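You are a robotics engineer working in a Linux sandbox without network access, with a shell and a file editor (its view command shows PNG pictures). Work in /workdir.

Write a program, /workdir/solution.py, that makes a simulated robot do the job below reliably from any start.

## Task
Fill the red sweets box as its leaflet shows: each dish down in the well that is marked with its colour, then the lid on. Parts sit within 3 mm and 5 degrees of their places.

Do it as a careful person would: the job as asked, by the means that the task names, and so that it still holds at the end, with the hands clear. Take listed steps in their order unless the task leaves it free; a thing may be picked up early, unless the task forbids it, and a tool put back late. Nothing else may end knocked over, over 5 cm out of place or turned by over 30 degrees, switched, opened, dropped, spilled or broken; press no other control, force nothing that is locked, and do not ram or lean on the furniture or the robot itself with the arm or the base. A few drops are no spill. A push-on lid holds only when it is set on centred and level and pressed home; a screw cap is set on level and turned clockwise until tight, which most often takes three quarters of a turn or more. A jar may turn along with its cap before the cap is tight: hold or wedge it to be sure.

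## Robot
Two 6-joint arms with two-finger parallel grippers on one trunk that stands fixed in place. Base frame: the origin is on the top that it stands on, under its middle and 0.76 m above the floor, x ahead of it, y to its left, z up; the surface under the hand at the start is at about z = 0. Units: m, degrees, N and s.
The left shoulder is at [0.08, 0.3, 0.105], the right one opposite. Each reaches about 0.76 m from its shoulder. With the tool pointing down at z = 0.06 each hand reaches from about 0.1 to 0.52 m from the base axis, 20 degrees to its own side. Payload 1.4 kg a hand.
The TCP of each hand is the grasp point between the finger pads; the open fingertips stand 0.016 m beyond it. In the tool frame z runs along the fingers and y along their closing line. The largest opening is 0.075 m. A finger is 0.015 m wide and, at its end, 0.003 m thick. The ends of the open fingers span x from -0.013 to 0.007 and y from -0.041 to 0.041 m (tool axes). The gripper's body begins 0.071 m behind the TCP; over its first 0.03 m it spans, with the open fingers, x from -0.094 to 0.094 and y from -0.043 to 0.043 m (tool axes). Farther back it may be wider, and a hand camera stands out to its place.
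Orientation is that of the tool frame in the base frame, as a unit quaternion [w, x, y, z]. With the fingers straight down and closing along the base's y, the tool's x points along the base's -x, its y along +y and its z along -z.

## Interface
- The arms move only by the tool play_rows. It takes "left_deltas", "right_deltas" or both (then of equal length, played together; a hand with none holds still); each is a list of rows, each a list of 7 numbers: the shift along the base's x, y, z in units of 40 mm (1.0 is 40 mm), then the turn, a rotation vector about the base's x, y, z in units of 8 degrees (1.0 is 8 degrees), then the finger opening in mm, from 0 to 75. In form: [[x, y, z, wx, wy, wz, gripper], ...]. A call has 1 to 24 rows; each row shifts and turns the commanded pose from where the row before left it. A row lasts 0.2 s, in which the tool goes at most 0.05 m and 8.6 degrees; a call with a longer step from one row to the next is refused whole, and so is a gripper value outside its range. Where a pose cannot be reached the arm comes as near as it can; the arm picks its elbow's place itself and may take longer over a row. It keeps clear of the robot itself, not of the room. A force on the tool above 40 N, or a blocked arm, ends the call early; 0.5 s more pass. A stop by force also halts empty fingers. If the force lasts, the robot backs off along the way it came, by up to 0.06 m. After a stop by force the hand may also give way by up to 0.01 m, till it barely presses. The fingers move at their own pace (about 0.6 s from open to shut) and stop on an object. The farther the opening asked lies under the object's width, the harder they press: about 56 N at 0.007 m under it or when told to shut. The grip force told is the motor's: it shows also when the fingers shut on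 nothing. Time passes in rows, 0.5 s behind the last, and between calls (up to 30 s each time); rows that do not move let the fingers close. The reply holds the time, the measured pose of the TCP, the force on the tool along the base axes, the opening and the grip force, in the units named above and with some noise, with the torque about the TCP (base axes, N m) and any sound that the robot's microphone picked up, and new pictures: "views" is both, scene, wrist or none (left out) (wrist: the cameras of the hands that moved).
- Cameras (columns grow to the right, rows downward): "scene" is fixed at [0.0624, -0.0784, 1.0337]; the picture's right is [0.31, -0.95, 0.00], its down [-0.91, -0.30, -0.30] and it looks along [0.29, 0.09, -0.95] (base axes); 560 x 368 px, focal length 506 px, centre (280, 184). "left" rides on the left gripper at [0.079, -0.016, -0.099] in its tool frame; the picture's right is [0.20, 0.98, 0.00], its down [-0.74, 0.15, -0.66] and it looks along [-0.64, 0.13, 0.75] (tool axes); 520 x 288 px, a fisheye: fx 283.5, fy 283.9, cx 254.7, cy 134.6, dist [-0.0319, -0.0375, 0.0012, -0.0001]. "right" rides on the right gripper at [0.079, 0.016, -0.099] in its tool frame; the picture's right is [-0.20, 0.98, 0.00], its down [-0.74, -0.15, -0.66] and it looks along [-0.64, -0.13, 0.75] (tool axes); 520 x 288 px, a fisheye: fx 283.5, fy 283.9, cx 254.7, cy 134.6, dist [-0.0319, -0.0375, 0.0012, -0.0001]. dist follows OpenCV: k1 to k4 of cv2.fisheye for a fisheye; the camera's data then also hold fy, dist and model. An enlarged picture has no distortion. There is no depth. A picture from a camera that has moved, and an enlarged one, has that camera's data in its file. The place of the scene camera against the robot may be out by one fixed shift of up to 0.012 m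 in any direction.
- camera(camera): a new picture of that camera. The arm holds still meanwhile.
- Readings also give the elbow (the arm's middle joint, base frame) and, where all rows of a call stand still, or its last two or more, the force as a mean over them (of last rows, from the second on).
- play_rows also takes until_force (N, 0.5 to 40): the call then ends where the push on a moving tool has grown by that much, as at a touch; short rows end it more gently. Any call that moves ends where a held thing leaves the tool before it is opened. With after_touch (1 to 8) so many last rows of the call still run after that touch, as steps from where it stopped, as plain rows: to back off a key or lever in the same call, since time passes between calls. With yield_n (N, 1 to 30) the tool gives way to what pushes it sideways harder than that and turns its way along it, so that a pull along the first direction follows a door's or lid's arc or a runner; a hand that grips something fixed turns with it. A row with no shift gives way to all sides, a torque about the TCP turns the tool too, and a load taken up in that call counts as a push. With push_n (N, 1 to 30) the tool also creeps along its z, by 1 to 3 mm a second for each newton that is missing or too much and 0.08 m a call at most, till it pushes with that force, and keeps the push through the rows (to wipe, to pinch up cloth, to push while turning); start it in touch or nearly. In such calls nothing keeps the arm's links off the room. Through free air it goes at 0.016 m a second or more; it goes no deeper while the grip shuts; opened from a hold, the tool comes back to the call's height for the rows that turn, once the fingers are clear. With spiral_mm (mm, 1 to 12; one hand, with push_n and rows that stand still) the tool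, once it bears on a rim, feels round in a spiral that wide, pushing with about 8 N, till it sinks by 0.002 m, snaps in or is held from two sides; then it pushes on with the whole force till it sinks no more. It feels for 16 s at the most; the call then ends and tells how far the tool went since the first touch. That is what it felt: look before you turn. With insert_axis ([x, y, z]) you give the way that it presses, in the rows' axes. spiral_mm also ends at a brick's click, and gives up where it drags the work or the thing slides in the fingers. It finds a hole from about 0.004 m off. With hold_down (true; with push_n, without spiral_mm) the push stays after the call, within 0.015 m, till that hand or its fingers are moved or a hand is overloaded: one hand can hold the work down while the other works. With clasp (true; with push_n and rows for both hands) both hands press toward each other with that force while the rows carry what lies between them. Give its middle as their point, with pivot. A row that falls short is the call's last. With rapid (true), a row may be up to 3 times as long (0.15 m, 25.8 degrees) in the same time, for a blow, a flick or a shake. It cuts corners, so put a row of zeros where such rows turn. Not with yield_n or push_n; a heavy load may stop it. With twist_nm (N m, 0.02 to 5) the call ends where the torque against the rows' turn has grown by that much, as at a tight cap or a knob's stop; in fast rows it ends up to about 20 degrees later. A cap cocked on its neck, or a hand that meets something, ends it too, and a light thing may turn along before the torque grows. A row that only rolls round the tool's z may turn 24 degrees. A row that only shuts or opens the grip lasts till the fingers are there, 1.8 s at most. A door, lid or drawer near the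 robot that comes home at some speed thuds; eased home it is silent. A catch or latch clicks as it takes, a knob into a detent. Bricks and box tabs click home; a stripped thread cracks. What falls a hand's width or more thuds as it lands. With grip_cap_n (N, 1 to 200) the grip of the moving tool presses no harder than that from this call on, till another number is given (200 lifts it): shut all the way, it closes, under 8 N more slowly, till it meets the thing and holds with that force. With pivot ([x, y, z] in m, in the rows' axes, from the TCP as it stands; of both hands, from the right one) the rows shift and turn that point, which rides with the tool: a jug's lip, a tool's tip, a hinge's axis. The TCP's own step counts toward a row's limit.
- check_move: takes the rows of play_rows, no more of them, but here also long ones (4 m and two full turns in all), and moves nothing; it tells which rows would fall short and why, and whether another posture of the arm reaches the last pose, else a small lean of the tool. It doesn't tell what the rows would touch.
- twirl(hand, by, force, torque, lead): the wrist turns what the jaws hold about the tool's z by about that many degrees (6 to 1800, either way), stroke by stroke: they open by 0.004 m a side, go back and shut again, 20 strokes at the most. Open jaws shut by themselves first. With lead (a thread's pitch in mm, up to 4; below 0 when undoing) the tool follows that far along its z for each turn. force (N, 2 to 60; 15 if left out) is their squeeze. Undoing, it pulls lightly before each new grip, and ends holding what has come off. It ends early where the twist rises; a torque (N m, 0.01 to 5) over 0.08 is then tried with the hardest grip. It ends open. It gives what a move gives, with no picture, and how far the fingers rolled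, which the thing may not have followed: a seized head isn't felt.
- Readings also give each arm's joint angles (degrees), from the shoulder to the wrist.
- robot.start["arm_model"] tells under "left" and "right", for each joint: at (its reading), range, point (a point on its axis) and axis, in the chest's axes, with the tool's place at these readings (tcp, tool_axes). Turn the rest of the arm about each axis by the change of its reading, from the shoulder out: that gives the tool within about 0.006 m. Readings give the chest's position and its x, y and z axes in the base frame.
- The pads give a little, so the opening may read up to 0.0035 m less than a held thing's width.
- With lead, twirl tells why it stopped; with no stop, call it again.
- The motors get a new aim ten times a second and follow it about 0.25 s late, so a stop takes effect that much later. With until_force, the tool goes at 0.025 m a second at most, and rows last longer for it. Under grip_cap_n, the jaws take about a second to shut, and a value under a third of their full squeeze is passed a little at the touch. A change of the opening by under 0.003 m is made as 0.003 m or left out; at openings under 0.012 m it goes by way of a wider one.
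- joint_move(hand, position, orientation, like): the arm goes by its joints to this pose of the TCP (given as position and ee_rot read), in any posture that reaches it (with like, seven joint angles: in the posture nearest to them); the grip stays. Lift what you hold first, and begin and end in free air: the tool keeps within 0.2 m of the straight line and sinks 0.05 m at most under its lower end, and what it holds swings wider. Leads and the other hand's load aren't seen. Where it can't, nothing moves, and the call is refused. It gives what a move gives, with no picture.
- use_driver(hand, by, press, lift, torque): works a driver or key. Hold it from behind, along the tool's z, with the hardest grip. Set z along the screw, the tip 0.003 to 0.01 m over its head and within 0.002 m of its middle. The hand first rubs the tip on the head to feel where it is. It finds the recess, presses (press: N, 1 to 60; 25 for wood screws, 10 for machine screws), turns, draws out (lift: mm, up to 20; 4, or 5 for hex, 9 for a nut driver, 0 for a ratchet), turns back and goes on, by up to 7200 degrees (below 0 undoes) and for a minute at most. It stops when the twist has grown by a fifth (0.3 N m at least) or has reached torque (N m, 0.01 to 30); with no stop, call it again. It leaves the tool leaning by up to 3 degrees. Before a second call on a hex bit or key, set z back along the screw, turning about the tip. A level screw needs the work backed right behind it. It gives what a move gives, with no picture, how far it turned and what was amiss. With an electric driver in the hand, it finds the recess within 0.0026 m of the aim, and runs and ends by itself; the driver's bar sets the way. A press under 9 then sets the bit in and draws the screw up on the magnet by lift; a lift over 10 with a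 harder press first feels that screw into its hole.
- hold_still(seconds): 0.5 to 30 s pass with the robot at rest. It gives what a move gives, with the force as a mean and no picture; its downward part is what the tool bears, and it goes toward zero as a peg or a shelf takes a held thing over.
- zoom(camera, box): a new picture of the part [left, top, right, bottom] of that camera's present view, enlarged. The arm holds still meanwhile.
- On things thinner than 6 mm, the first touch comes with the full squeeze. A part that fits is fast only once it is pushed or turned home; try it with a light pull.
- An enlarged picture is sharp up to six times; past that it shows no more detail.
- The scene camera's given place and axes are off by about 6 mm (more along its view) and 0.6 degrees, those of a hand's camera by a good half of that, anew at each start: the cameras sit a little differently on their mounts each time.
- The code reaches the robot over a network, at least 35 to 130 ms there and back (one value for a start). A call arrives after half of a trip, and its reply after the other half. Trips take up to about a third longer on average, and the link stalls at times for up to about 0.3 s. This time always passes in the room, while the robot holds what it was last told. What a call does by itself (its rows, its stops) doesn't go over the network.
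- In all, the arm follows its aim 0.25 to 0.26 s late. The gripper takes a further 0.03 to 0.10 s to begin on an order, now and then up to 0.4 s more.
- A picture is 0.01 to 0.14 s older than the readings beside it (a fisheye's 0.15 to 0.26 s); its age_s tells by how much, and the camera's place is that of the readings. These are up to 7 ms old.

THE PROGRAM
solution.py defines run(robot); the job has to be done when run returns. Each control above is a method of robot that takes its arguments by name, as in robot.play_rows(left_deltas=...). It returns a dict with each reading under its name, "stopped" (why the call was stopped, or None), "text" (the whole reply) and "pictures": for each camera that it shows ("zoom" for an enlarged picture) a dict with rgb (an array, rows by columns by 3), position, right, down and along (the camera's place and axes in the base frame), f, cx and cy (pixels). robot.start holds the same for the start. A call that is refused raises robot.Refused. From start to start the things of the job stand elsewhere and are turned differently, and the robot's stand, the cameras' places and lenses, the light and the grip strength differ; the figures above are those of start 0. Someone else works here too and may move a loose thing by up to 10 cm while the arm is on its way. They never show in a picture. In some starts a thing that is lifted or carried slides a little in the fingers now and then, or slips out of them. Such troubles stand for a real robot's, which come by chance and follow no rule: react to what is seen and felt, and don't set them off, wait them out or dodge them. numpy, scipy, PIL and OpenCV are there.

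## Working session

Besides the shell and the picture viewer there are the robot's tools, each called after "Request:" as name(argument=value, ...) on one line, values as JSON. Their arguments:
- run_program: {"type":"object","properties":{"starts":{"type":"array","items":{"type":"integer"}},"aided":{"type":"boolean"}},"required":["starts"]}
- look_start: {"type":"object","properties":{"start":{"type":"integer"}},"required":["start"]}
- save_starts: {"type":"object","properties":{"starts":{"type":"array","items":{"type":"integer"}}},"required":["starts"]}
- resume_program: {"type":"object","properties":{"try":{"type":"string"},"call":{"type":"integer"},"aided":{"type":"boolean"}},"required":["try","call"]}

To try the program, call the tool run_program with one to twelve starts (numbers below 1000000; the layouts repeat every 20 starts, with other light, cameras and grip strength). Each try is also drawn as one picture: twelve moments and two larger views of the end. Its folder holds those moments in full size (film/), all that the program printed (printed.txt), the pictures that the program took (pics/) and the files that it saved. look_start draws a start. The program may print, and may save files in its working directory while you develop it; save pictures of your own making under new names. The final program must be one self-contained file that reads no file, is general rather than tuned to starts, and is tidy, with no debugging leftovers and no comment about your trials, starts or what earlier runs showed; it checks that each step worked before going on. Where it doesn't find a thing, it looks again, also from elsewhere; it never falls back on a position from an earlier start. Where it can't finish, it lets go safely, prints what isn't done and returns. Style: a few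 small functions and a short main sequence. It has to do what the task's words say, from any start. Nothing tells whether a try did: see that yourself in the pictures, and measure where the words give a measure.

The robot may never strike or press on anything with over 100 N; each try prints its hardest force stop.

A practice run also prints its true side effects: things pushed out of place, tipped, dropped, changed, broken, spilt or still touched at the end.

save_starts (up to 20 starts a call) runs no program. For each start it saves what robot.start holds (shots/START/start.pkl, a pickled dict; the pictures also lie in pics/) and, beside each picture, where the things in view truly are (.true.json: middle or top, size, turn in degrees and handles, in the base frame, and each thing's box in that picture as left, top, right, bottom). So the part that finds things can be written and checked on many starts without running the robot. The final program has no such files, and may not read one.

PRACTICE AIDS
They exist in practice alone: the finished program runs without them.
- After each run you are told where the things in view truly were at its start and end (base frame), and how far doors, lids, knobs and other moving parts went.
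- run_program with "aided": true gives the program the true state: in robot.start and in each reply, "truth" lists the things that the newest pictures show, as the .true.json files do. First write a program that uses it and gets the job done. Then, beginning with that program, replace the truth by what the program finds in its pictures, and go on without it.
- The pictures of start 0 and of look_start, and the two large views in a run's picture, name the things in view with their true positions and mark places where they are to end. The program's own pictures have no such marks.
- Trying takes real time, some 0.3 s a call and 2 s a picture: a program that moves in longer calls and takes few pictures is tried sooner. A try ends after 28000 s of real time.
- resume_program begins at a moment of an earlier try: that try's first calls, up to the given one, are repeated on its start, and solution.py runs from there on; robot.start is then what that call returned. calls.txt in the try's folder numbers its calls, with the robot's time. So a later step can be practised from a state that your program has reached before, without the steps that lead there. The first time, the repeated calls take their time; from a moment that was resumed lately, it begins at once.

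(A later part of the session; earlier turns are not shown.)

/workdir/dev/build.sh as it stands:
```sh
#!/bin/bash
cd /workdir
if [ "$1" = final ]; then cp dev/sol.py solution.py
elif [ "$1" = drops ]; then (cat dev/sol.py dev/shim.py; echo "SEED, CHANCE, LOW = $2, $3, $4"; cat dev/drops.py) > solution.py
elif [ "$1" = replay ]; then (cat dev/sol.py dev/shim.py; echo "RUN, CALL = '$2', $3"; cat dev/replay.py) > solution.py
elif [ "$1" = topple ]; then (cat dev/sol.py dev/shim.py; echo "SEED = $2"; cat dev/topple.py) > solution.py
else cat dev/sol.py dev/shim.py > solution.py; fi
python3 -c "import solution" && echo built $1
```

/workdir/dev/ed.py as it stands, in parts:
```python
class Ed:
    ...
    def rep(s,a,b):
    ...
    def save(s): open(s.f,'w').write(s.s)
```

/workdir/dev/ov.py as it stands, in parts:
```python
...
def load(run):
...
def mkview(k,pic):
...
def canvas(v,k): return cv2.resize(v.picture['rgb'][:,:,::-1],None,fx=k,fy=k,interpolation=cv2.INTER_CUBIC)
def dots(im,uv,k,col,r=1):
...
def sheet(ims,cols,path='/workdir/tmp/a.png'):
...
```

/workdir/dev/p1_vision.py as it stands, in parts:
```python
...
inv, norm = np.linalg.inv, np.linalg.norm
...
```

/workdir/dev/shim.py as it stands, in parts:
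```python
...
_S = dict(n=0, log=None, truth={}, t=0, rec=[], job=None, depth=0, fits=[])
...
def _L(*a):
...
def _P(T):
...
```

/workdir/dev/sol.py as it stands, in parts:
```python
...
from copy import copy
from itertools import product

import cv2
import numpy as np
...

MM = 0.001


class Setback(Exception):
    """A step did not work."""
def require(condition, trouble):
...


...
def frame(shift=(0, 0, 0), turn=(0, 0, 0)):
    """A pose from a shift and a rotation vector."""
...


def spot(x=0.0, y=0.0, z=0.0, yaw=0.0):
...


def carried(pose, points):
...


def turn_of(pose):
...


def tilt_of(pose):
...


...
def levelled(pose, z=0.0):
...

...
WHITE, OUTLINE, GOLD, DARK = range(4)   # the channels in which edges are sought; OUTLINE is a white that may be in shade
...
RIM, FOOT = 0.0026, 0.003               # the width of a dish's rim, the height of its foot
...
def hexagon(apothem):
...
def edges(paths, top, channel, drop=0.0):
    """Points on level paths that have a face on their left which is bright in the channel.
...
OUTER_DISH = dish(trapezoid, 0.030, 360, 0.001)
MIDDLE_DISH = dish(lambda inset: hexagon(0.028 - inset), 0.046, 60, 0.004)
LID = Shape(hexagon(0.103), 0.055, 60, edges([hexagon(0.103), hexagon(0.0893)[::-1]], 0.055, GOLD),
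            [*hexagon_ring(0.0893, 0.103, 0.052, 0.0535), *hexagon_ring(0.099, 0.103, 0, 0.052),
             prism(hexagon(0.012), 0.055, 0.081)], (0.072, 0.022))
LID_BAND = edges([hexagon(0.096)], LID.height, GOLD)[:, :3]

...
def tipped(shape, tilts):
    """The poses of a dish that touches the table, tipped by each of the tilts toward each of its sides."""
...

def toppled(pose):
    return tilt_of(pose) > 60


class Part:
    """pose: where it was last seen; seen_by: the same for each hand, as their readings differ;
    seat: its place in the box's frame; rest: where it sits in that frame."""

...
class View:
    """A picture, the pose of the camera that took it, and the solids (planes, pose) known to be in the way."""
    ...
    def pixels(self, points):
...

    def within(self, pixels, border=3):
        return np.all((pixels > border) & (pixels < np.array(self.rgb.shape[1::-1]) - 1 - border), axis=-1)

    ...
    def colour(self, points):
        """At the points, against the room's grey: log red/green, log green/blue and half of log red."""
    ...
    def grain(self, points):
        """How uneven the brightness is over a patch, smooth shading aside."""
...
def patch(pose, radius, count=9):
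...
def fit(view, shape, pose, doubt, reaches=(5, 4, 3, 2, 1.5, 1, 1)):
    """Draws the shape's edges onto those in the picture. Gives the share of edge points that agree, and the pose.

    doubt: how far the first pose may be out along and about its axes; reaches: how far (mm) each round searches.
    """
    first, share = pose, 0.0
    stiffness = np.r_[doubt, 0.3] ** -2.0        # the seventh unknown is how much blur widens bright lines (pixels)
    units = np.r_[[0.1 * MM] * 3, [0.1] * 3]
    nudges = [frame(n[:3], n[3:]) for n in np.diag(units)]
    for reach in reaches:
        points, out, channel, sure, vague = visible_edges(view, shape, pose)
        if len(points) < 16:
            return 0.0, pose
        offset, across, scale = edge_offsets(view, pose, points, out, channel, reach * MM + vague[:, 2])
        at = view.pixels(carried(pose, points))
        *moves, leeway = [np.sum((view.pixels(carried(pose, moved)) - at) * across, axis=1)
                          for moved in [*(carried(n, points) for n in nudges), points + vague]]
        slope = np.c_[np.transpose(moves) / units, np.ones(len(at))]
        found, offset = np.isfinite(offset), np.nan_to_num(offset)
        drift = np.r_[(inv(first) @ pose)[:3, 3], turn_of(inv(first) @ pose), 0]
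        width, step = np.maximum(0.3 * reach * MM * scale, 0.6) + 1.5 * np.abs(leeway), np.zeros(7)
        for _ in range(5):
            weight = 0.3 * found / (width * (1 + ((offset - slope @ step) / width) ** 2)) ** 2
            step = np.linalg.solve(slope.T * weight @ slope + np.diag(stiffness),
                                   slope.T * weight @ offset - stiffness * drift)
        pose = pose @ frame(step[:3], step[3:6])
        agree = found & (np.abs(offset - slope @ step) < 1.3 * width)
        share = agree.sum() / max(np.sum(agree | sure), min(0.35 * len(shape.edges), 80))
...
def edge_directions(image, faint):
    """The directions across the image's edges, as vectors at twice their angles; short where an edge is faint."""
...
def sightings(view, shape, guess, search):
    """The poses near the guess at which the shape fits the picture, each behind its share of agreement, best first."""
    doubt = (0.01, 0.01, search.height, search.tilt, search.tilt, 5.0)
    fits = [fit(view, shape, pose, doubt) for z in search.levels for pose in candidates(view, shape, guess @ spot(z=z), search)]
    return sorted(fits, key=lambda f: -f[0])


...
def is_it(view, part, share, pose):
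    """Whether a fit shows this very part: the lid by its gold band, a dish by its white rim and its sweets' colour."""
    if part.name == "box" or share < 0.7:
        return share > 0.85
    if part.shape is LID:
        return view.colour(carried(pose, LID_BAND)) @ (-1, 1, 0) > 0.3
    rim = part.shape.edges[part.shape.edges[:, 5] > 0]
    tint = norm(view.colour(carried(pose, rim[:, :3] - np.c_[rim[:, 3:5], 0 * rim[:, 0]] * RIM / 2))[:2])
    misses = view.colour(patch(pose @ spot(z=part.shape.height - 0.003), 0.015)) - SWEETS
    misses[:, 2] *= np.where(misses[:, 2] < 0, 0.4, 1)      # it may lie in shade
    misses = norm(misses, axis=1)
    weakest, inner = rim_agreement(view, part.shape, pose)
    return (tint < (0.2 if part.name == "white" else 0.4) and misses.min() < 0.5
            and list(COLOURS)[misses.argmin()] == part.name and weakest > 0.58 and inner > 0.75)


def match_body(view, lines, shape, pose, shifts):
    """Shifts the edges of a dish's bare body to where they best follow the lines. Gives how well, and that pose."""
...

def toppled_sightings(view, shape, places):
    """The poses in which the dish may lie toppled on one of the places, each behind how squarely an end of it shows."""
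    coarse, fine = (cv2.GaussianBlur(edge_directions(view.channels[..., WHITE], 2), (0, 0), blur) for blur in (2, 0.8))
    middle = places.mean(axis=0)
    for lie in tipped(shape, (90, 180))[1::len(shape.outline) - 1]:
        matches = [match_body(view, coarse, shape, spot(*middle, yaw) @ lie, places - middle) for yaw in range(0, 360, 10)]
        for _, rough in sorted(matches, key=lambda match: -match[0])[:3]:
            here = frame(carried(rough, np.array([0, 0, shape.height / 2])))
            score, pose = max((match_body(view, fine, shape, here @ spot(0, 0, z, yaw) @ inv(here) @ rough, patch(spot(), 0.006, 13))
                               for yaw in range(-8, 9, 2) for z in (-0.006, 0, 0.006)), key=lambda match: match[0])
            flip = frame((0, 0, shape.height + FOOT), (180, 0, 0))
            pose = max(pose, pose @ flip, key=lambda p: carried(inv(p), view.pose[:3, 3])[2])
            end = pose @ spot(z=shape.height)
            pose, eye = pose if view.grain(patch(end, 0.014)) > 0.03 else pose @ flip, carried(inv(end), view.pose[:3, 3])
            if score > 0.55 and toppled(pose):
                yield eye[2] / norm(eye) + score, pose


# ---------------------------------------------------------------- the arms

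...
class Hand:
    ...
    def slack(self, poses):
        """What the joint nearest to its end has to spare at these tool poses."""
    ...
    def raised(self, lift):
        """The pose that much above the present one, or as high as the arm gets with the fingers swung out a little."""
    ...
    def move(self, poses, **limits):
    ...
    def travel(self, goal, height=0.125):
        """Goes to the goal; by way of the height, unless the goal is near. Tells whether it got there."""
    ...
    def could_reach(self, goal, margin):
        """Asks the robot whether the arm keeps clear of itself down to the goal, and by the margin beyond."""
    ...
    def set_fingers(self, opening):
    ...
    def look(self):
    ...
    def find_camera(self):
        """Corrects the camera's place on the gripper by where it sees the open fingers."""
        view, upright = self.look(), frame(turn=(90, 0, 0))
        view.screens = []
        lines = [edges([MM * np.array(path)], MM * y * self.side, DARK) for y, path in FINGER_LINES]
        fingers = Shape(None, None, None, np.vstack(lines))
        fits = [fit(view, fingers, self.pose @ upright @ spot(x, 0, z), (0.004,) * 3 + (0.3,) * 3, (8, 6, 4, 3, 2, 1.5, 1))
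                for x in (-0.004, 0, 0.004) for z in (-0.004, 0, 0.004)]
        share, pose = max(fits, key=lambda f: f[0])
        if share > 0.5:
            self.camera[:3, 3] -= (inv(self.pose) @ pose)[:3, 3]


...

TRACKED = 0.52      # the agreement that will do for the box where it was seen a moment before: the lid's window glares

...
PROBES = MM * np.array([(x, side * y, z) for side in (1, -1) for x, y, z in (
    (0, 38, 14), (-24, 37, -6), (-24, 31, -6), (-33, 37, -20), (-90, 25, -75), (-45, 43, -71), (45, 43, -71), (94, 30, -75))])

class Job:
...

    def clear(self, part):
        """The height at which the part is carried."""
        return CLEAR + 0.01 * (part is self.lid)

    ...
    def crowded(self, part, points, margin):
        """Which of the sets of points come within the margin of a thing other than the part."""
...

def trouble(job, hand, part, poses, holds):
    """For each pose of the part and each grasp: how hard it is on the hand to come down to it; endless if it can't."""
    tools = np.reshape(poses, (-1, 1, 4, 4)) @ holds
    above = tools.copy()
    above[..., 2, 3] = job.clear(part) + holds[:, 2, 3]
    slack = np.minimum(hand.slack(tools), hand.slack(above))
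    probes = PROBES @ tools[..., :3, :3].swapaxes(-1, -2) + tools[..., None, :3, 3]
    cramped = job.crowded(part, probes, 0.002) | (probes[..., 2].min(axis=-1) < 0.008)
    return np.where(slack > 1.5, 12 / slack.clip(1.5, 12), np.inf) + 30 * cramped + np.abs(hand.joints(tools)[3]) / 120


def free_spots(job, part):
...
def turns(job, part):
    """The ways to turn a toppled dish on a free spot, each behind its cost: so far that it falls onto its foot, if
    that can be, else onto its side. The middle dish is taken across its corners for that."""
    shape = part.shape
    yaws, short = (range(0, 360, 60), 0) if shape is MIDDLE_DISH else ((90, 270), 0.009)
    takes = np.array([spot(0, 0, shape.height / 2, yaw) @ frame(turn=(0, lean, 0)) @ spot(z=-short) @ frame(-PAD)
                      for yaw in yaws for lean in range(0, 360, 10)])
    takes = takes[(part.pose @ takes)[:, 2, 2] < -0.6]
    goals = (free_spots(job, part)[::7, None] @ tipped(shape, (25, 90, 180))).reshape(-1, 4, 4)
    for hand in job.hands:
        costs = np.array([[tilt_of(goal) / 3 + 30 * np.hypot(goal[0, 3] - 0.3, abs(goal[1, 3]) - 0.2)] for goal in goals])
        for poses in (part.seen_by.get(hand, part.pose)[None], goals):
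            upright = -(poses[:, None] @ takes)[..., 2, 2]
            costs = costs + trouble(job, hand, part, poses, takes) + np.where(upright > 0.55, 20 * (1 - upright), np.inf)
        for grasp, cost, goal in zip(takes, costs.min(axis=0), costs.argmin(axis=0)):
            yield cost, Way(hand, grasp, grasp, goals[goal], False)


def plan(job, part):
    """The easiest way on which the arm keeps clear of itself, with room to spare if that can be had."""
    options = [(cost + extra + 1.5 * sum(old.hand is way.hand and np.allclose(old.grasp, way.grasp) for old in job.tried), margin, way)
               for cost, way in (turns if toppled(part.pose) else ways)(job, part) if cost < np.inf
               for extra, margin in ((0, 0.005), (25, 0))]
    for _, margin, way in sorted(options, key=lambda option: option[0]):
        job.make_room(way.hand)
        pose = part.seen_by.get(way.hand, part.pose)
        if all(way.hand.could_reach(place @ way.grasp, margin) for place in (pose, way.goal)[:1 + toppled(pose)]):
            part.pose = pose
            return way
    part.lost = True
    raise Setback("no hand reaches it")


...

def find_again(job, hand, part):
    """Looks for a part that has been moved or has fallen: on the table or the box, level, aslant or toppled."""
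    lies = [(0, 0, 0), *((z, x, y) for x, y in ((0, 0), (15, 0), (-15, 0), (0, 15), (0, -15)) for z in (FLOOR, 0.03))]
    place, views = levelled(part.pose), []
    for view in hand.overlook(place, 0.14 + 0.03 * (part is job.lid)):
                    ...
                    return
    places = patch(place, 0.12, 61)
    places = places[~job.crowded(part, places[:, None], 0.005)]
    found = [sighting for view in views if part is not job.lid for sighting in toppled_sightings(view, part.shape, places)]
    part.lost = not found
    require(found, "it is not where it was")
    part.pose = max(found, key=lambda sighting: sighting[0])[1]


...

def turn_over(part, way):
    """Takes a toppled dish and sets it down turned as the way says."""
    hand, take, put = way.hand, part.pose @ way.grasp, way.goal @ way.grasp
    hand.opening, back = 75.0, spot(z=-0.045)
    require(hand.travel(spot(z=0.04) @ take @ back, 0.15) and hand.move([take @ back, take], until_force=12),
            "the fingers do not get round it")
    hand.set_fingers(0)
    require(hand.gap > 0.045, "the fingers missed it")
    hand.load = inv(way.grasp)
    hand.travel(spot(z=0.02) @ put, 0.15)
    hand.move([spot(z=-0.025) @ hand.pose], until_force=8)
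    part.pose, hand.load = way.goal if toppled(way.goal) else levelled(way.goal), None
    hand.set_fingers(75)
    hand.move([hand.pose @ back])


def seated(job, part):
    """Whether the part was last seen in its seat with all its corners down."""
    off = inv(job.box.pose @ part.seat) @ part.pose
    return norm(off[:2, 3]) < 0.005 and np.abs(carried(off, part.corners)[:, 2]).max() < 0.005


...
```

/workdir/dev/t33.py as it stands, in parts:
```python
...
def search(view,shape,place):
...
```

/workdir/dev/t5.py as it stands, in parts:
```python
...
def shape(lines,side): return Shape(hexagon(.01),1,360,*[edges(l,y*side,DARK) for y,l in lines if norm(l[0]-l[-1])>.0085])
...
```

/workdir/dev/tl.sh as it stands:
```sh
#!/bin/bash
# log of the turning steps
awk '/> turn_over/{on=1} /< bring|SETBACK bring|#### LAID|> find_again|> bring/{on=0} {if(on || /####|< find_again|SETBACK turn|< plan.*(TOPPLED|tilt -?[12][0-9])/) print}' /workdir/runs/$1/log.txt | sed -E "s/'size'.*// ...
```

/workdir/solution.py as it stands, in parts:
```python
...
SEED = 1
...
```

```bash
cd /workdir && dev/tl.sh 027_start7 170 | head -70; cat runs/027_start7/printed.txt
```

```text
[217 263s] #### LAY brown 180
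[222 271s] < find_again ('(337.2,348.6,-2.1 yaw -4.8 tilt 0.9,-0.4)', 'centre': [0.339, 0.348, 0.015], 
[224 271s] > turn_over 
[225 276s] left 16 rows d [ 63.9 -33.2 -46.7] [ 25.5 -21.2 72.8] -> [335. 307.5 100.3] F [1.2, -0.1, 0.3] gap 0.0751 
[226 280s] left 4 rows d [ 0.8 26.8 -75.5] [-0.6 0.7 -0.2] -> [334.9 333.2 23.3] F [0.4, -0.7, 0.7] gap 0.0751 {'until_force': 12} 
[227 281s] left 3 rows d [0. 0. 0.] [0. 0. 0.] -> [335.4 333.3 22.9] F [1.6, -0.1, 0.0] gap 0.0556 
[228 286s] left 21 rows d [42.6 27.2 40.8] [-89.3 -18.8 -18.9] -> [376.8 361.1 62. ] F [0.5, 0.9, 0.4] gap 0.0556 
[229 288s] left 1 rows d [ 0. 0. -25.] [0. 0. 0.] -> [376.6 360.7 43. ] F [-0.6, 0.5, 1.7] gap 0.0556 {'until_force': 8} 
[230 289s] left 3 rows d [0. 0. 0.] [0. 0. 0.] -> [377. 360.5 42.2] F [0.3, 0.9, 1.3] gap 0.0745 
[231 290s] left 2 rows d [-14.3 34.5 25.1] [-0.4 0. 0. ] -> [366.9 384.9 64.5] F [0.6, 1.2, 0.0] gap 0.0745 stopped in row 2 (left hand): the arm was blocked; the command
[245 325s] < find_again ('(389.4,355.8,29.9 TOPPLED 90 axis -0.07,1.00)', 'centre': [0.386, 0.368, 0.03], 
[247 325s] > turn_over 
[248 345s] left 24 rows d [-17.8 -73.2 10.7] [-14.4 -14.1 166.2] -> [373.8 340.8 152.8] F [1.5, 0.1, 1.1] gap 0.0745 stops so far: 1
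[249 347s] left 6 rows d [ -3.2 -13.3 -41.2] [ 5.8 -6.1 29.7] -> [369.5 326.5 111. ] F [0.6, 0.1, -0.1] gap 0.0745 stops so far: 1
[250 351s] left 4 rows d [ 14.6 29.9 -70.4] [-0.3 0.1 0. ] -> [383.8 357.8 41.9] F [-0.3, 0.1, 0.5] gap 0.0745 {'until_force': 12} stops so far: 1
[251 352s] left 3 rows d [0. 0. 0.] [0. 0. 0.] -> [384. 357.3 41.2] F [0.5, -1.0, 0.2] gap 0.0556 stops so far: 1
[252 358s] left 24 rows d [-52.7 -74.9 110.5] [ -22.6 32.1 -104.8] -> [330.8 282. 150.3] F [1.0, -0.2, -1.5] gap 0.0556 stops so far: 1
[253 363s] left 24 rows d [-49.8 -94.8 -25.3] [ 67.7 -1.7 -113.9] -> [281.7 185.5 122.6] F [0.2, 1.1, -1.1] gap 0.0556 stops so far: 1
[254 364s] left 3 rows d [ -6.7 3.4 -75.8] [4.1 8. 0.2] -> [272.9 191. 48.2] F [-0.1, -0.6, -0.6] gap 0.0556 stops so far: 1
[255 365s] left 1 rows d [ 0. 0. -25.] [-0. 0. -0.] -> [273.1 191.4 44.4] F [-1.4, -1.5, 3.4] gap 0.0556 {'until_force': 8} stopped in row 1 (left hand): touch
[256 367s] left 3 rows d [0. 0. 0.] [0. 0. 0.] -> [272.4 192.3 47. ] F [-2.3, 0.4, 5.2] gap 0.0748 stops so far: 1
[257 368s] left 2 rows d [-17. -30.2 28.7] [ 0.3 -0.4 -0. ] -> [258.3 161.4 74.7] F [-1.0, 1.1, 0.8] gap 0.0751 stops so far: 1
[257 368s] #### LAID brown (280.0,200.0,30.0 TOPPLED 180 axis 0.00,0.00)
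[273 411s] < find_again ('(273.2,211.9,24.0 TOPPLED 180 axis 0.00,0.00)', 'centre': [0.264, 0.205, 0.015], 
[277 432s] < plan right direct=False grasp yaw -90 lean 40 goal (293.0,192.5,29.9 TOPPLED 90 axis -0.87,0.50)
[290 471s] < find_again ('(268.2,211.9,30.0 TOPPLED 180 axis 0.00,0.00)', 'centre': [0.264, 0.205, 0.015], 
[292 471s] < plan right direct=False grasp yaw -90 lean 40 goal (293.0,192.5,29.9 TOPPLED 90 axis -0.87,0.50)
[292 471s] > turn_over 
[293 489s] right 18 rows d [ 72.6 25.9 -40. ] [ 2.2 -32.6 93.2] -> [250.9 173.1 105.4] F [-0.3, 1.0, 1.2] gap 0.0751 stops so far: 1
[294 493s] right 4 rows d [ 11.1 26.3 -77.3] [-0.2 0.2 0.4] -> [262.3 200.5 27.1] F [-1.5, -2.4, 0.8] gap 0.0751 {'until_force': 12} stops so far: 1
[295 494s] right 3 rows d [0. 0. 0.] [0. 0. 0.] -> [262. 200.7 27.2] F [-0.5, -1.5, -0.1] gap 0.0556 stops so far: 1
[296 500s] right 24 rows d [ 23.6 -12. 125.4] [ -3.7 83.7 -66.4] -> [285.6 187.7 145.1] F [3.0, 2.5, -0.8] gap 0.0556 stops so far: 1
[297 501s] right 3 rows d [ 0. 0. -88.] [-0. 0. 0.] -> [285.3 191.3 76. ] F [1.1, -0.5, 2.2] gap 0.0556 stopped in row 3 (right hand): the force on the tool passed its li
[298 502s] right 1 rows d [ 0. 0. -25.] [-0. -0. -0.] -> [285.3 191.2 76.4] F [-1.5, -0.3, 0.0] gap 0.0556 {'until_force': 8} stopped in row 1 (right hand): touch
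[299 504s] right 3 rows d [0. 0. 0.] [0. 0. 0.] -> [288. 195.1 81.9] F [1.2, 1.5, 3.4] gap 0.0745 stops so far: 2, the hardest at 40 N
[300 504s] right 2 rows d [ 21.6 -30.4 25.1] [ 0. -0.1 -0. ] -> [306.4 163.6 103.9] F [1.3, 4.5, 0.6] gap 0.0748 stops so far: 2, the hardest at 40 N
[304 514s] < plan left direct=False grasp yaw -90 lean 50 goal (245.0,143.7,12.6 yaw -30.0 tilt -21.7,-12.5)
[316 549s] < find_again ('(320.8,199.8,23.9 TOPPLED 90 axis -0.83,0.56)', 'centre': [0.3, 0.204, 0.03], 
[320 569s] < plan right direct=False grasp yaw 90 lean -70 goal (245.0,143.7,12.6 yaw -30.0 tilt -21.7,-12.5)
[333 606s] < find_again ('(313.5,204.3,29.9 TOPPLED 90 axis -0.88,0.47)', 'centre': [0.3, 0.204, 0.03], 
[335 606s] < plan right direct=False grasp yaw 90 lean -60 goal (245.0,143.7,12.6 yaw -30.0 tilt -21.7,-12.5)
[335 606s] > turn_over 
[336 622s] right 24 rows d [ -5.7 -56.7 10.1] [-32.5 -27.6 140. ] -> [212.8 80.1 153.4] F [-0.6, 1.7, 0.3] gap 0.0751 stops so far: 2, the hardest at 40 N
[337 624s] right 8 rows d [ 51.4 119.7 -31.9] [-7.5 -8.6 31.9] -> [262.8 199.2 122.2] F [-1.3, -2.3, -0.7] gap 0.0751 stops so far: 2, the hardest at 40 N
[338 629s] right 4 rows d [ 29.1 7.2 -75.2] [-0.2 -0.3 0.4] -> [291.5 206.3 47.3] F [0.0, 2.5, -0.2] gap 0.0751 {'until_force': 12} stops so far: 2, the hardest at 40 N
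[339 630s] right 3 rows d [0. 0. 0.] [0. 0. 0.] -> [292.8 206.6 46.5] F [-0.4, 0.5, 0.0] gap 0.0564 stops so far: 2, the hardest at 40 N
[340 635s] right 21 rows d [-56.2 -67.6 13. ] [ 51.5 33.3 -62.8] -> [232.8 138.1 58.4] F [0.2, 0.5, 0.1] gap 0.0564 stops so far: 2, the hardest at 40 N
[341 636s] right 1 rows d [ 0. 0. -25.] [-0. 0. 0.] -> [236.6 142.6 38.5] F [-1.1, -1.6, 3.7] gap 0.0564 {'until_force': 8} stops so far: 2, the hardest at 40 N
[342 638s] right 3 rows d [0. 0. 0.] [0. 0. 0.] -> [236.8 142.8 38.8] F [0.4, 0.3, 0.7] gap 0.0751 stops so far: 2, the hardest at 40 N
[343 639s] right 2 rows d [-19.8 -21.5 34.2] [-0. 0. 0.] -> [215. 118. 66.6] F [0.2, 1.2, 0.6] gap 0.0751 stops so far: 2, the hardest at 40 N
[382 681s] #### LAY pink 90
[393 700s] < find_again ('(482.2,-161.7,2.2 yaw 8.8 tilt -1.2,-2.3)', 'centre': [0.471, -0.165, 0.023], 
[399 715s] < find_again ('(472.1,-163.0,-0.8 yaw 7.8 tilt -0.6,-0.9)', 'centre': [0.471, -0.165, 0.023], 
[402 720s] > turn_over 
[403 726s] left 24 rows d [ 196.2 -340.1 10.7] [ 18.8 -22.2 -73.4] -> [313.3 113.1 152.2] F [0.1, 0.6, 0.4] gap 0.0751 stops so far: 2, the hardest at 40 N
[404 730s] left 17 rows d [ 137.4 -238.1 -55.6] [ -9.8 -16.7 -51. ] -> [ 450.7 -126.6 97.2] F [-0.6, 1.4, 0.3] gap 0.0751 stops so far: 2, the hardest at 40 N
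[405 734s] left 4 rows d [ 25. -28. -68.6] [-0.5 0.1 -0. ] -> [ 469. -148.7 24.3] F [-2.4, 2.4, 0.6] gap 0.0751 {'until_force': 12} stops so far: 2, the hardest at 40 N
[406 736s] left 3 rows d [0. 0. 0.] [0. 0. 0.] -> [ 469.4 -148.7 23.9] F [-1.2, 1.0, 5.0] gap 0.0 stops so far: 2, the hardest at 40 N
[406 736s] ! SETBACK turn_over the fingers missed it
[407 738s] left 3 rows d [0. 0. 0.] [0. 0. 0.] -> [ 469.1 -147.4 23.8] F [1.1, -0.7, 1.9] gap 0.01 stops so far: 2, the hardest at 40 N
[408 739s] left 2 rows d [-0. 0. 50.] [ 0. 0. -0.] -> [ 477.5 -153.1 75.4] F [0.6, 0.3, -0.7] gap 0.01 stops so far: 2, the hardest at 40 N
[417 759s] < find_again ('(500.7,-189.3,3.4 yaw 24.7 tilt -2.2,-1.7)', 'centre': [0.49, -0.192, 0.023], 
[418 759s] #### LAID pink (500.6,-189.5,3.5 yaw 24.4 tilt -2.5,-1.7)
laid brown 179 [280. 200.]
lay failed the fingers missed it
laid pink 3 [ 501. -189.]
The box is filled and closed.
calls 483 cpu 167
```

```bash
cd /workdir && for r in runs/024_start* runs/027_*; do echo -n "$(basename $r | cut -c10-): "; grep -m1 "< study_box" $r/log.txt | grep -o "array(\[[^]]*\])" | sed -n 2p | tr -d '\n' | sed 's/array//; s/ //g'; echo -n " "; done; echo; python3 - <<'E'
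import pickle,numpy as np
R=pickle.load(open('/workdir/tmp/lid.pkl','rb'))
print(sorted([(r[0][-4:],r[1],bool(r[2]),*np.round(r[3:],2).tolist()) for r in R if r[3]>.66 and r[5]>.2 and min(r[4],r[6])<.5],key=lambda r:min(r[4],r[6])))
E
```

```text
200: ([82.6,16.4,-105.1]) 202: ([80.7,15.6,-98.1]) 203: ([81.9,14.3,-101.4]) 204: ([79.,15.2,-102.9]) 205: ([83.8,21.3,-104.3]) 207: ([77.8,18.,-100.2]) 211: ([75.,10.2,-97.5]) 213: ([79.7,14.7,-99.8]) 216: ([81.6,19.6,-103.1]) 217: ([74.7,16.8,-94.3]) 218: ([81.2,19.8,-97.9]) 219: ([76.3,18.8,-103.5]) 1: ([83.9,21.8,-104.6]) 3: ([84.4,19.,-100.6]) 5: ([75.8,15.8,-103.2]) 6: ([81.8,16.7,-101.4]) 7: ([78.1,14.1,-103.9]) 8: ([79.,15.9,-101.7]) 
[('t143', 'zoom', False, 1.0, 0.43, 0.44, 0.46), ('art1', 'sight', False, 1.0, 0.45, 0.54, 0.49), ('art1', 'sight', False, 1.0, 0.46, 0.53, 0.49), ('t218', 'sight', False, 1.0, 0.55, 0.53, 0.48), ('t219', 'sight', False, 1.0, 0.49, 0.57, 0.5), ('art5', 'sight', False, 1.0, 0.5, 0.57, 0.51)]
```

```bash
cd /workdir && cat > dev/t38.py <<'E'
import sys; sys.path.insert(0,'/workdir/dev')
from ov import *
ims=[]
for run,idx in (('027_start8',[8,23]),('024_start216',[8,9,19,20])):
    rec=[x for x in load(run) if x[0]!='sight']
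    for i in idx:
        n,k,r=rec[i]
        if n!='zoom': continue
        v=View(r['pictures']['zoom']); im=canvas(v,1.4)
        for h in ('left','right'):
            r0=[x[2] for x in rec[:i+1] if h+'_position' in x[2]][-1]
            T=frame(r0[h+'_position'],Rotation.from_quat(np.roll(r0[h+'_ee_rot'],-1)).as_rotvec(degrees=True))
            dots(im,v.pixels(carried(T,PROBES)),1.4,(0,0,255),3)
            dots(im,v.pixels(carried(T,np.array([[.079,0,-.099],[0,0,0],[-.044,0,-.1663],[0,0,-.1663]]))),1.4,(0,255,0),3)
        ims.append(im)
sheet(ims[:4],2)
E
python3 dev/t38.py
```

```text
(no output)
```

View /workdir/tmp/a.png

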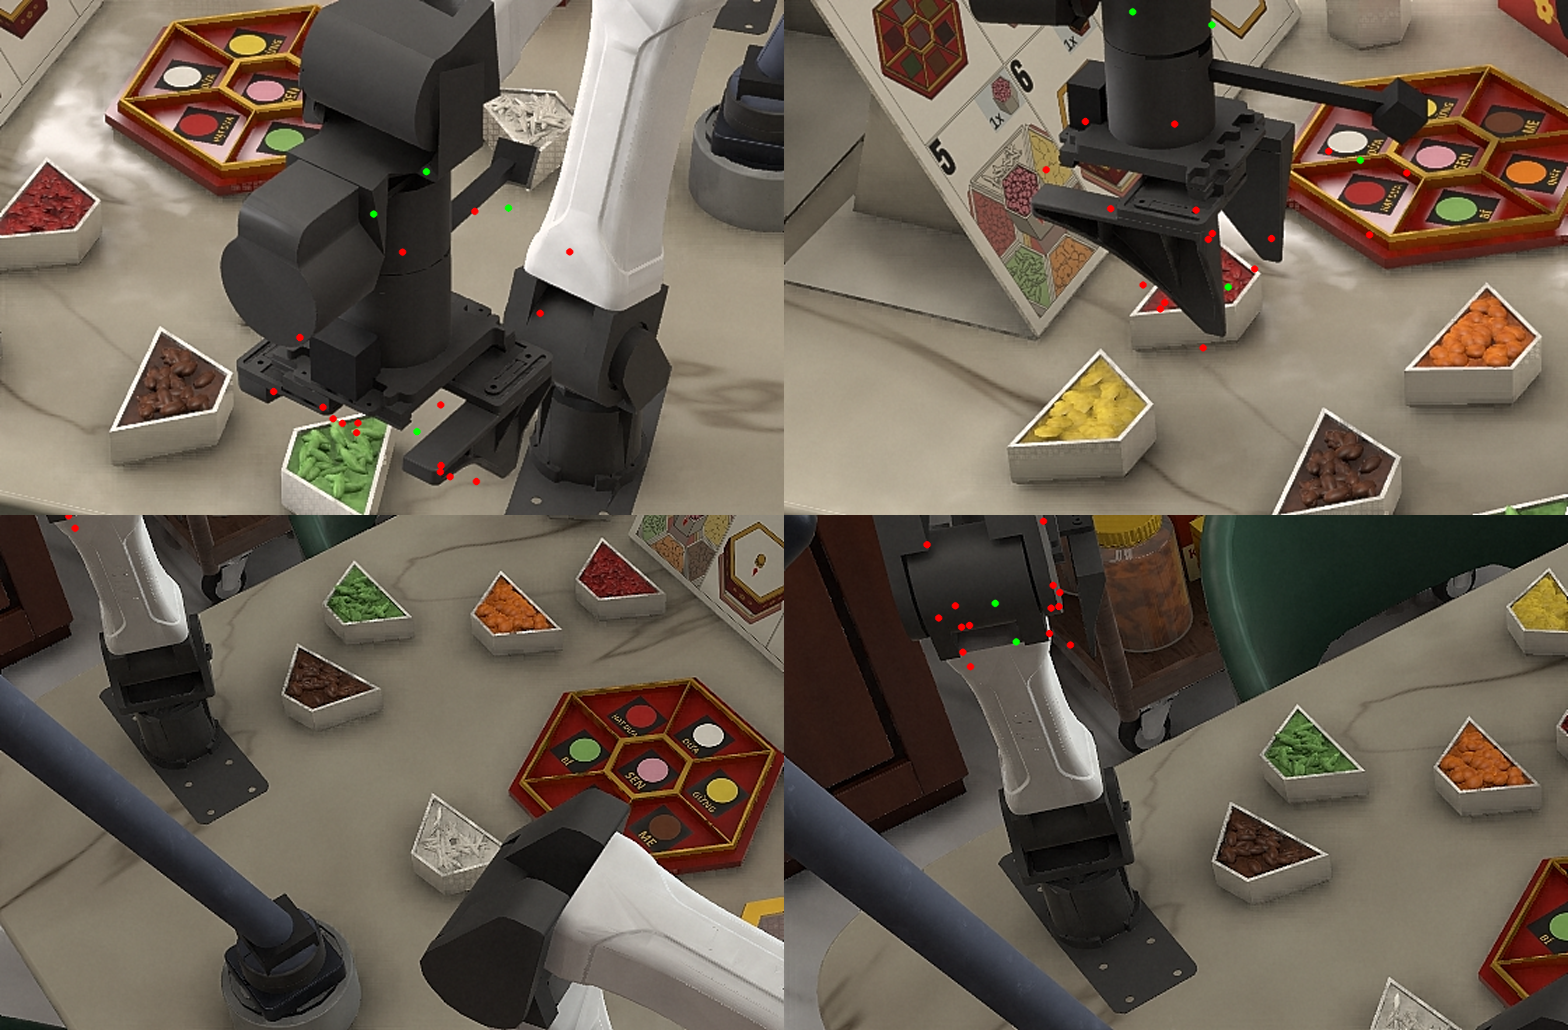

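```bash
cd /workdir && cat > dev/t39.py <<'E'
import sys; sys.path.insert(0,'/workdir/dev')
from ov import *
import re
from multiprocessing import Pool
def raw(view, shape, places):
    coarse, fine = (cv2.GaussianBlur(edge_directions(view.channels[..., WHITE], 2), (0, 0), blur) for blur in (2, 0.8))
    middle = places.mean(axis=0)
    for lie in tipped(shape, (90, 180))[1::len(shape.outline) - 1]:
        matches = [match_body(view, coarse, shape, spot(*middle, yaw) @ lie, places - middle) for yaw in range(0, 360, 10)]
        for _, rough in sorted(matches, key=lambda match: -match[0])[:3]:
            here = frame(carried(rough, np.array([0, 0, shape.height / 2])))
            score, pose = max((match_body(view, fine, shape, here @ spot(0, 0, z, yaw) @ inv(here) @ rough, patch(spot(), 0.006, 13))
                               for yaw in range(-8, 9, 2) for z in (-0.006, 0, 0.006)), key=lambda match: match[0])
            yield score,pose
def work(a):
    run,lo,hi,truth,found=a; shape=OUTER_DISH if truth[2]!=.023 and truth[2]!=.028 else MIDDLE_DISH; out=[]
    for nm,k,pic in load(run):
        if nm=='sight' and k['name']=='look' and lo<k['n']<=hi:
            v=mkview(k,pic); s,p=max(raw(v,shape,patch(spot(*found),.08,41)),key=lambda f:f[0]); c=carried(p,np.array([0,0,shape.height/2]))
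            out.append(f"{s:.2f}/{norm(c[:2]-truth[:2])*1e3:.0f}")
    return run[-6:],hi,truth,' '.join(out)
jobs=[]
for run in sorted(glob.glob('/workdir/runs/027_*')):
    lo=None
    for l in open(run+'/log.txt'):
        n=re.search(r'\[(\d+) ',l)
        if '> find_again' in l: lo=int(n[1])
        if '< find_again' in l and 'TOPPLED' in l:
            jobs.append((run.split('/')[-1],lo,int(n[1]),eval(re.search(r"'centre': (\[[^]]*\])",l)[1]),np.array(eval(re.search(r"\('\(([-\d.]+,[-\d.]+)",l)[1]))/1e3))
with Pool(2) as p:
    for r in p.map(work,jobs): print(*r)
E
time python3 dev/t39.py
```

```text
start1 113 [0.235, 0.172, 0.03] 0.64/16 0.57/21 0.60/28 0.73/18 0.69/26
start1 132 [0.231, 0.183, 0.03] 0.59/41 0.57/40 0.82/25 0.54/19 0.51/26
start1 151 [0.231, 0.183, 0.03] 0.43/43 0.74/6 0.41/70 0.66/7 0.46/86
start7 245 [0.386, 0.368, 0.03] 0.54/4 0.76/6 0.65/3 0.63/4 0.88/5
start7 273 [0.264, 0.205, 0.015] 0.45/5 0.66/9 0.74/3 0.79/12 0.88/7
start7 290 [0.264, 0.205, 0.015] 0.58/8 0.45/90 0.52/9 0.62/5 0.59/8
start7 316 [0.3, 0.204, 0.03] 0.71/8 0.62/9 0.74/10 0.53/10 0.81/12
start7 333 [0.3, 0.204, 0.03] 0.50/50 0.45/67 0.66/9 0.58/8 0.57/8
start8 220 [0.263, 0.2, 0.03] 0.69/6 0.45/58 0.55/32 0.84/6 0.71/10
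start8 246 [0.305, -0.276, 0.088] 0.58/86 0.51/72 0.56/65 0.52/50 0.56/55
start8 262 [0.331, -0.267, 0.091] 0.44/156 0.67/238 0.58/273 0.47/272 0.46/203
start8 281 [0.331, -0.278, 0.088] 0.40/176 0.51/61 0.41/107 0.67/105 0.61/38
real	0m41.659s
user	1m3.032s
sys	0m10.527s
```

```bash
cd /workdir/dev && cp sol.py sol_v9a.py && cat ed.py drops.py && python3 - <<'E'
from ed import *
e=Ed()
e.rep('''LID_BAND = edges([hexagon(0.096)], LID.height, GOLD)[:, :3]''','''LID_BAND = [edges([hexagon(apothem)], LID.height, GOLD)[:, :3] for apothem in (0.0925, 0.0995)]''')
e.rep('''        return view.colour(carried(pose, LID_BAND)) @ (-1, 1, 0) > 0.3''','''        return all(view.colour(carried(pose, ring)) @ (-1, 1, 0) > 0.3 for ring in LID_BAND)''')
e.rep('''the lid by its gold band,''','''the lid by its broad gold band,''')
a=e.s.index('def toppled_sightings'); b=e.s.index('# ---------------------------------------------------------------- the arms')
e.s=e.s[:a]+'''def snap_body(view, shape, pose, reach):
    """Draws a toppled dish onto its outline nearby. Gives how well it matches, and the pose."""
    lines = cv2.GaussianBlur(edge_directions(view.channels[..., WHITE], 2), (0, 0), 0.8)
    here, shifts = frame(middle_of(shape, pose)), patch(spot(), reach, int(2 * reach / MM) + 1)
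    return max((match_body(view, lines, shape, here @ spot(0, 0, z, yaw) @ inv(here) @ pose, shifts)
                for yaw in range(-8, 9, 2) for z in (-0.004, 0, 0.004)), key=first)


def toppled_sighting(view, shape, places):
    """How well the dish matches at best, on its side or upside down on one of the places; and that pose.
    The sweets' grain tells its top from its foot."""
    lines, middle = cv2.GaussianBlur(edge_directions(view.channels[..., WHITE], 2), (0, 0), 2), places.mean(axis=0)
    rough = []
    for lie in tipped(shape, (90, 180))[1::len(shape.outline) - 1]:
        matches = [match_body(view, lines, shape, spot(*middle, yaw) @ lie, places - middle) for yaw in range(0, 360, 10)]
        rough += sorted(matches, key=first)[-3:]
    score, pose = max((snap_body(view, shape, pose, 0.006) for _, pose in rough), key=first)
    back, front = sorted([pose, pose @ frame((0, 0, shape.height + FOOT), (180, 0, 0))], key=view.facing)
    return score, front if view.grain(patch(front @ spot(z=shape.height), 0.014)) > 0.03 else back


'''+e.s[b:]
e.rep('''def toppled(pose):
    return tilt_of(pose) > 60
''','''def toppled(pose):
    return tilt_of(pose) > 60


def middle_of(shape, pose):
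    return pose[:3, 3] + pose[:3, 2] * shape.height / 2
''')
e.rep('''    def within(self, pixels, border=3):''','''    def facing(self, pose):
        """How squarely the pose's z points at the camera, from -1 to 1."""
        eye = self.pose[:3, 3] - pose[:3, 3]
        return eye @ pose[:3, 2] / norm(eye)

    def within(self, pixels, border=3):''')
e.rep('''from itertools import product
''','''from itertools import product
from operator import itemgetter
''')
e.rep('''MM = 0.001
''','''MM = 0.001
first = itemgetter(0)
''')
e.rep('''    first, share = pose, 0.0''','''    guess, share = pose, 0.0''')
e.rep('''np.r_[(inv(first) @ pose)[:3, 3], turn_of(inv(first) @ pose), 0]''','''np.r_[(inv(guess) @ pose)[:3, 3], turn_of(inv(guess) @ pose), 0]''')
e.rep('''sorted(fits, key=lambda f: -f[0])''','''sorted(fits, key=first, reverse=True)''')
e.rep('''max(fits, key=lambda f: f[0])''','''max(fits, key=first)''')
e.rep('''sorted(options, key=lambda option: option[0])''','''sorted(options, key=first)''')
# probes
e.rep('''    (0, 38, 14), (-24, 37, -6), (-24, 31, -6), (-33, 37, -20), (-90, 25, -75), (-45, 43, -71), (45, 43, -71), (94, 30, -75))])''',
'''    (0, 38, 14), (-24, 37, -6), (-24, 31, -6), (-33, 37, -20), (-90, 25, -75), (-45, 43, -71), (0, 43, -71), (45, 43, -71),
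    (94, 30, -75), (105, 30, -130), (-80, 40, -165))])''')
e.rep('''def trouble(job, hand, part, poses, holds):''','''def trouble(job, hand, part, poses, holds, margin=0.002):''')
e.rep('''job.crowded(part, probes, 0.002) |''','''job.crowded(part, probes, margin) |''')
e.rep('''+ 30 * cramped +''','''+ CRAMPED * cramped +''')
e.rep('''TRACKED = 0.52 ''','''CRAMPED = 30        # what a grasp costs at which the gripper may touch another thing
TRACKED = 0.52 ''')
e.rep('''        costs = np.array([[tilt_of(goal) / 3 + 30 * np.hypot(goal[0, 3] - 0.3, abs(goal[1, 3]) - 0.2)] for goal in goals])
        for poses in (part.seen_by.get(hand, part.pose)[None], goals):
            upright = -(poses[:, None] @ takes)[..., 2, 2]
            costs = costs + trouble(job, hand, part, poses, takes) + np.where(upright > 0.55, 20 * (1 - upright), np.inf)
''','''        costs = np.array([[tilt_of(goal) / 3 + 80 * np.hypot(goal[0, 3] - 0.28, abs(goal[1, 3]) - 0.2)] for goal in goals])
        for poses, margin in ((part.seen_by.get(hand, part.pose)[None], 0.004), (goals, 0.025)):
            upright, cost = -(poses[:, None] @ takes)[..., 2, 2], trouble(job, hand, part, poses, takes, margin)
            costs = costs + np.where((upright > 0.55) & (cost < CRAMPED), cost + 20 * (1 - upright), np.inf)
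''')
e.rep('''    options = [(cost + extra + 1.5 * sum(old.hand is way.hand and np.allclose(old.grasp, way.grasp) for old in job.tried), margin, way)
''','''    options = [(cost + extra + 1.5 * job.tries(way), margin, way)
''')
e.rep('''    def clear(self, part):''','''    def tries(self, way):
        return sum(old.hand is way.hand and np.allclose(old.grasp, way.grasp) for old in self.tried)

    def clear(self, part):''')
e.rep('''    places = patch(place, 0.12, 61)
    places = places[~job.crowded(part, places[:, None], 0.005)]
    found = [sighting for view in views if part is not job.lid for sighting in toppled_sightings(view, part.shape, places)]
    part.lost = not found
    require(found, "it is not where it was")
    part.pose = max(found, key=lambda sighting: sighting[0])[1]
''','''    part.lost = not (job.tried and part is not job.lid and find_toppled(job, part, views))
    require(not part.lost, "it is not where it was")
''')
e.rep('''def find_again(job, hand, part):''','''def find_toppled(job, part, views):
    """Whether two of the views agree that the dish lies toppled. The one that best shows an end of it gives its pose."""
    places = patch(levelled(part.pose), 0.12, 61)
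    places = places[~job.crowded(part, places[:, None], 0.005)]
    found = [(score + abs(view.facing(pose)), pose) for view in views
             for score, pose in [toppled_sighting(view, part.shape, places)] if score > 0.55 and toppled(pose)]
    for _, pose in sorted(found, key=first, reverse=True):
        if sum(norm(middle_of(part.shape, pose) - middle_of(part.shape, other)) < 0.02 for _, other in found) > 1:
            part.pose = pose
            return True
    return False


def find_again(job, hand, part):''')
a=e.s.index('def turn_over'); b=e.s.index('def seated')
e.s=e.s[:a]+'''def turn_over(part, way):
    """Takes a toppled dish and sets it down turned as the way says."""
    hand, back = way.hand, spot(z=-0.045)
    hand.opening = 75.0
    require(hand.travel(spot(z=0.04) @ part.pose @ way.grasp @ back, 0.15), "the hand does not get above it")
    score, pose = snap_body(hand.look(), part.shape, part.pose, 0.012)
    take, put = (pose if score > 0.5 else part.pose) @ way.grasp, way.goal @ way.grasp
    require(hand.move([take @ back, take], until_force=12), "the fingers do not get round it")
    hand.set_fingers(0)
    require(hand.gap > 0.045, "the fingers missed it")
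    hand.load = inv(way.grasp)
    hand.travel(spot(z=0.07) @ put, 0.15)
    hand.move([spot(z=-0.075) @ hand.pose], until_force=8)
    part.pose, hand.load = way.goal if toppled(way.goal) else levelled(way.goal), None
    hand.set_fingers(75)
    hand.move([hand.pose @ back], until_force=15)


'''+e.s[b:]
e.save()
E
cat > /workdir/dev/tiltdrop.py <<'E'
_pick0 = pick_up
def pick_up(job, part, way):
    global _rng
    if 'plan' not in _S:
        _rng = np.random.default_rng(SEED + int(job.robot.start['left_position'][2] * 1e4))
        _S['plan'] = {str(_rng.choice(['red', 'green', 'yellow', 'brown', 'orange', 'white'])), 'pink'}
    _pick0(job, part, way)
    if part.name in _S['plan']:
        _S['plan'].discard(part.name); hand = way.hand
        spots = free_spots(job, part)
        for _ in range(3000):
            s = spots[_rng.integers(len(spots))]
            if s[0, 3] > 0.39 or s[0, 3] < 0.2 or abs(s[1, 3]) > 0.3: continue
            axis = _rng.normal(size=2); axis /= norm(axis)
            tool = spot(z=_rng.uniform(0.05, 0.08)) @ s @ frame(turn=(*(axis * _rng.uniform(65, 85)), 0)) @ inv(hand.load)
            pr = carried(tool, PROBES)
            near = job.crowded(part, patch(s, .045, 3)[None], .01).any()
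            if not near and hand.slack(tool) > 3 and hand.slack(spot(z=.16 - tool[2, 3]) @ tool) > 2 and pr[:, 2].min() > .02 and pr[:, 0].max() < .5 and not job.crowded(part, pr[None], .03).any():
                if hand.could_reach(tool, .01): break
        else: print('no tilt drop'); return
        hand.travel(tool, 0.16)
        _L('#### DROP', part.name, _P(hand.pose @ hand.load)); print('tilted drop', part.name)
        part.pose, hand.load = levelled(hand.pose @ hand.load), None
        hand.set_fingers(75); hand.move([hand.pose @ spot(z=-0.05)]); hand.move([hand.raised(.05)])
        with suppress(Setback): find_again(job, hand, part)
        raise Setback('(forced drop)')
_snap0 = snap_body
def snap_body(view, shape, pose, reach):
    r = _snap0(view, shape, pose, reach)
    if reach > .01: _L('snap %.2f' % r[0], (r[1] - pose)[:3, 3] * 1e3); _S['rec'].append(('sight', dict(n=_S['n'], name='snap', ok=True, before=pose, pose=r[1], shape=tuple(shape), vpose=view.pose, screens=[]), view.picture))
    return r
_ts0 = toppled_sighting
def toppled_sighting(view, shape, places):
    r = _ts0(view, shape, places); _L('toppled? %.2f' % r[0], _P(r[1]), middle_of(shape, r[1]) * 1e3, '%.2f' % view.facing(r[1]))
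    _S['rec'].append(('sight', dict(n=_S['n'], name='top', ok=r[0], before=None, pose=r[1], shape=tuple(shape), vpose=view.pose, screens=[]), view.picture)); return r
E
cd /workdir && sed -i 's|^elif \[ "$1" = topple \].*|&\nelif [ "$1" = tilt ]; then (cat dev/sol.py dev/shim.py; echo "SEED = $2"; cat dev/tiltdrop.py) > solution.py|' dev/build.sh && dev/build.sh tilt 1
```

```text
class Ed:
    def __init__(s,f='/workdir/dev/sol.py'): s.f=f; s.s=open(f).read()
    def rep(s,a,b):
        assert s.s.count(a)==1,(s.s.count(a),a)
        s.s=s.s.replace(a,b)
    def between(s,a,b,new):
        i=s.s.index(a); j=s.s.index(b,i) if b else len(s.s)
        s.s=s.s[:i]+new+s.s[j:]
    def save(s): open(s.f,'w').write(s.s)


# ======================= dev: injected drops =======================
_carry0 = carry
def carry(job, hand, part, place):
    rng = _S.setdefault('rng', np.random.default_rng(int(job.robot.start['pictures']['scene']['rgb'].sum()) + SEED))
    done = _S.setdefault('dropped', set())
    if part.name not in done and rng.random() < CHANCE:
        done.add(part.name)
        goal = spot(z=job.clear(part) - place[2, 3]) @ place @ inv(hand.load)
        route = hand.route(goal, goal[2, 3])
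        k = max(2, int(round(len(route) * rng.uniform(LOW, 1.0))))
        hand.move(route[:k])
        rest = route[k:] or [goal]
        job.robot.play_rows(**{f"{hand.name}_deltas": [[0.0] * 6 + [75.0]] * 3}, views="none")
        r = job.robot.play_rows(**{f"{hand.name}_deltas": [[0.0] * 6 + [0.0]] * 3}, views="none")
        t = job.robot.camera(camera="scene")
        _L('INJECTED DROP', part.name, k, len(route), _P(hand.pose @ hand.load), {a: b for a, b in _S['truth'].get(_NAMES[part.name]).items() if a in ('centre', 'yaw', 'tilt')})
        hand.move(rest)
    done.add(part.name)
    return _carry0(job, hand, part, place)
built tilt
```

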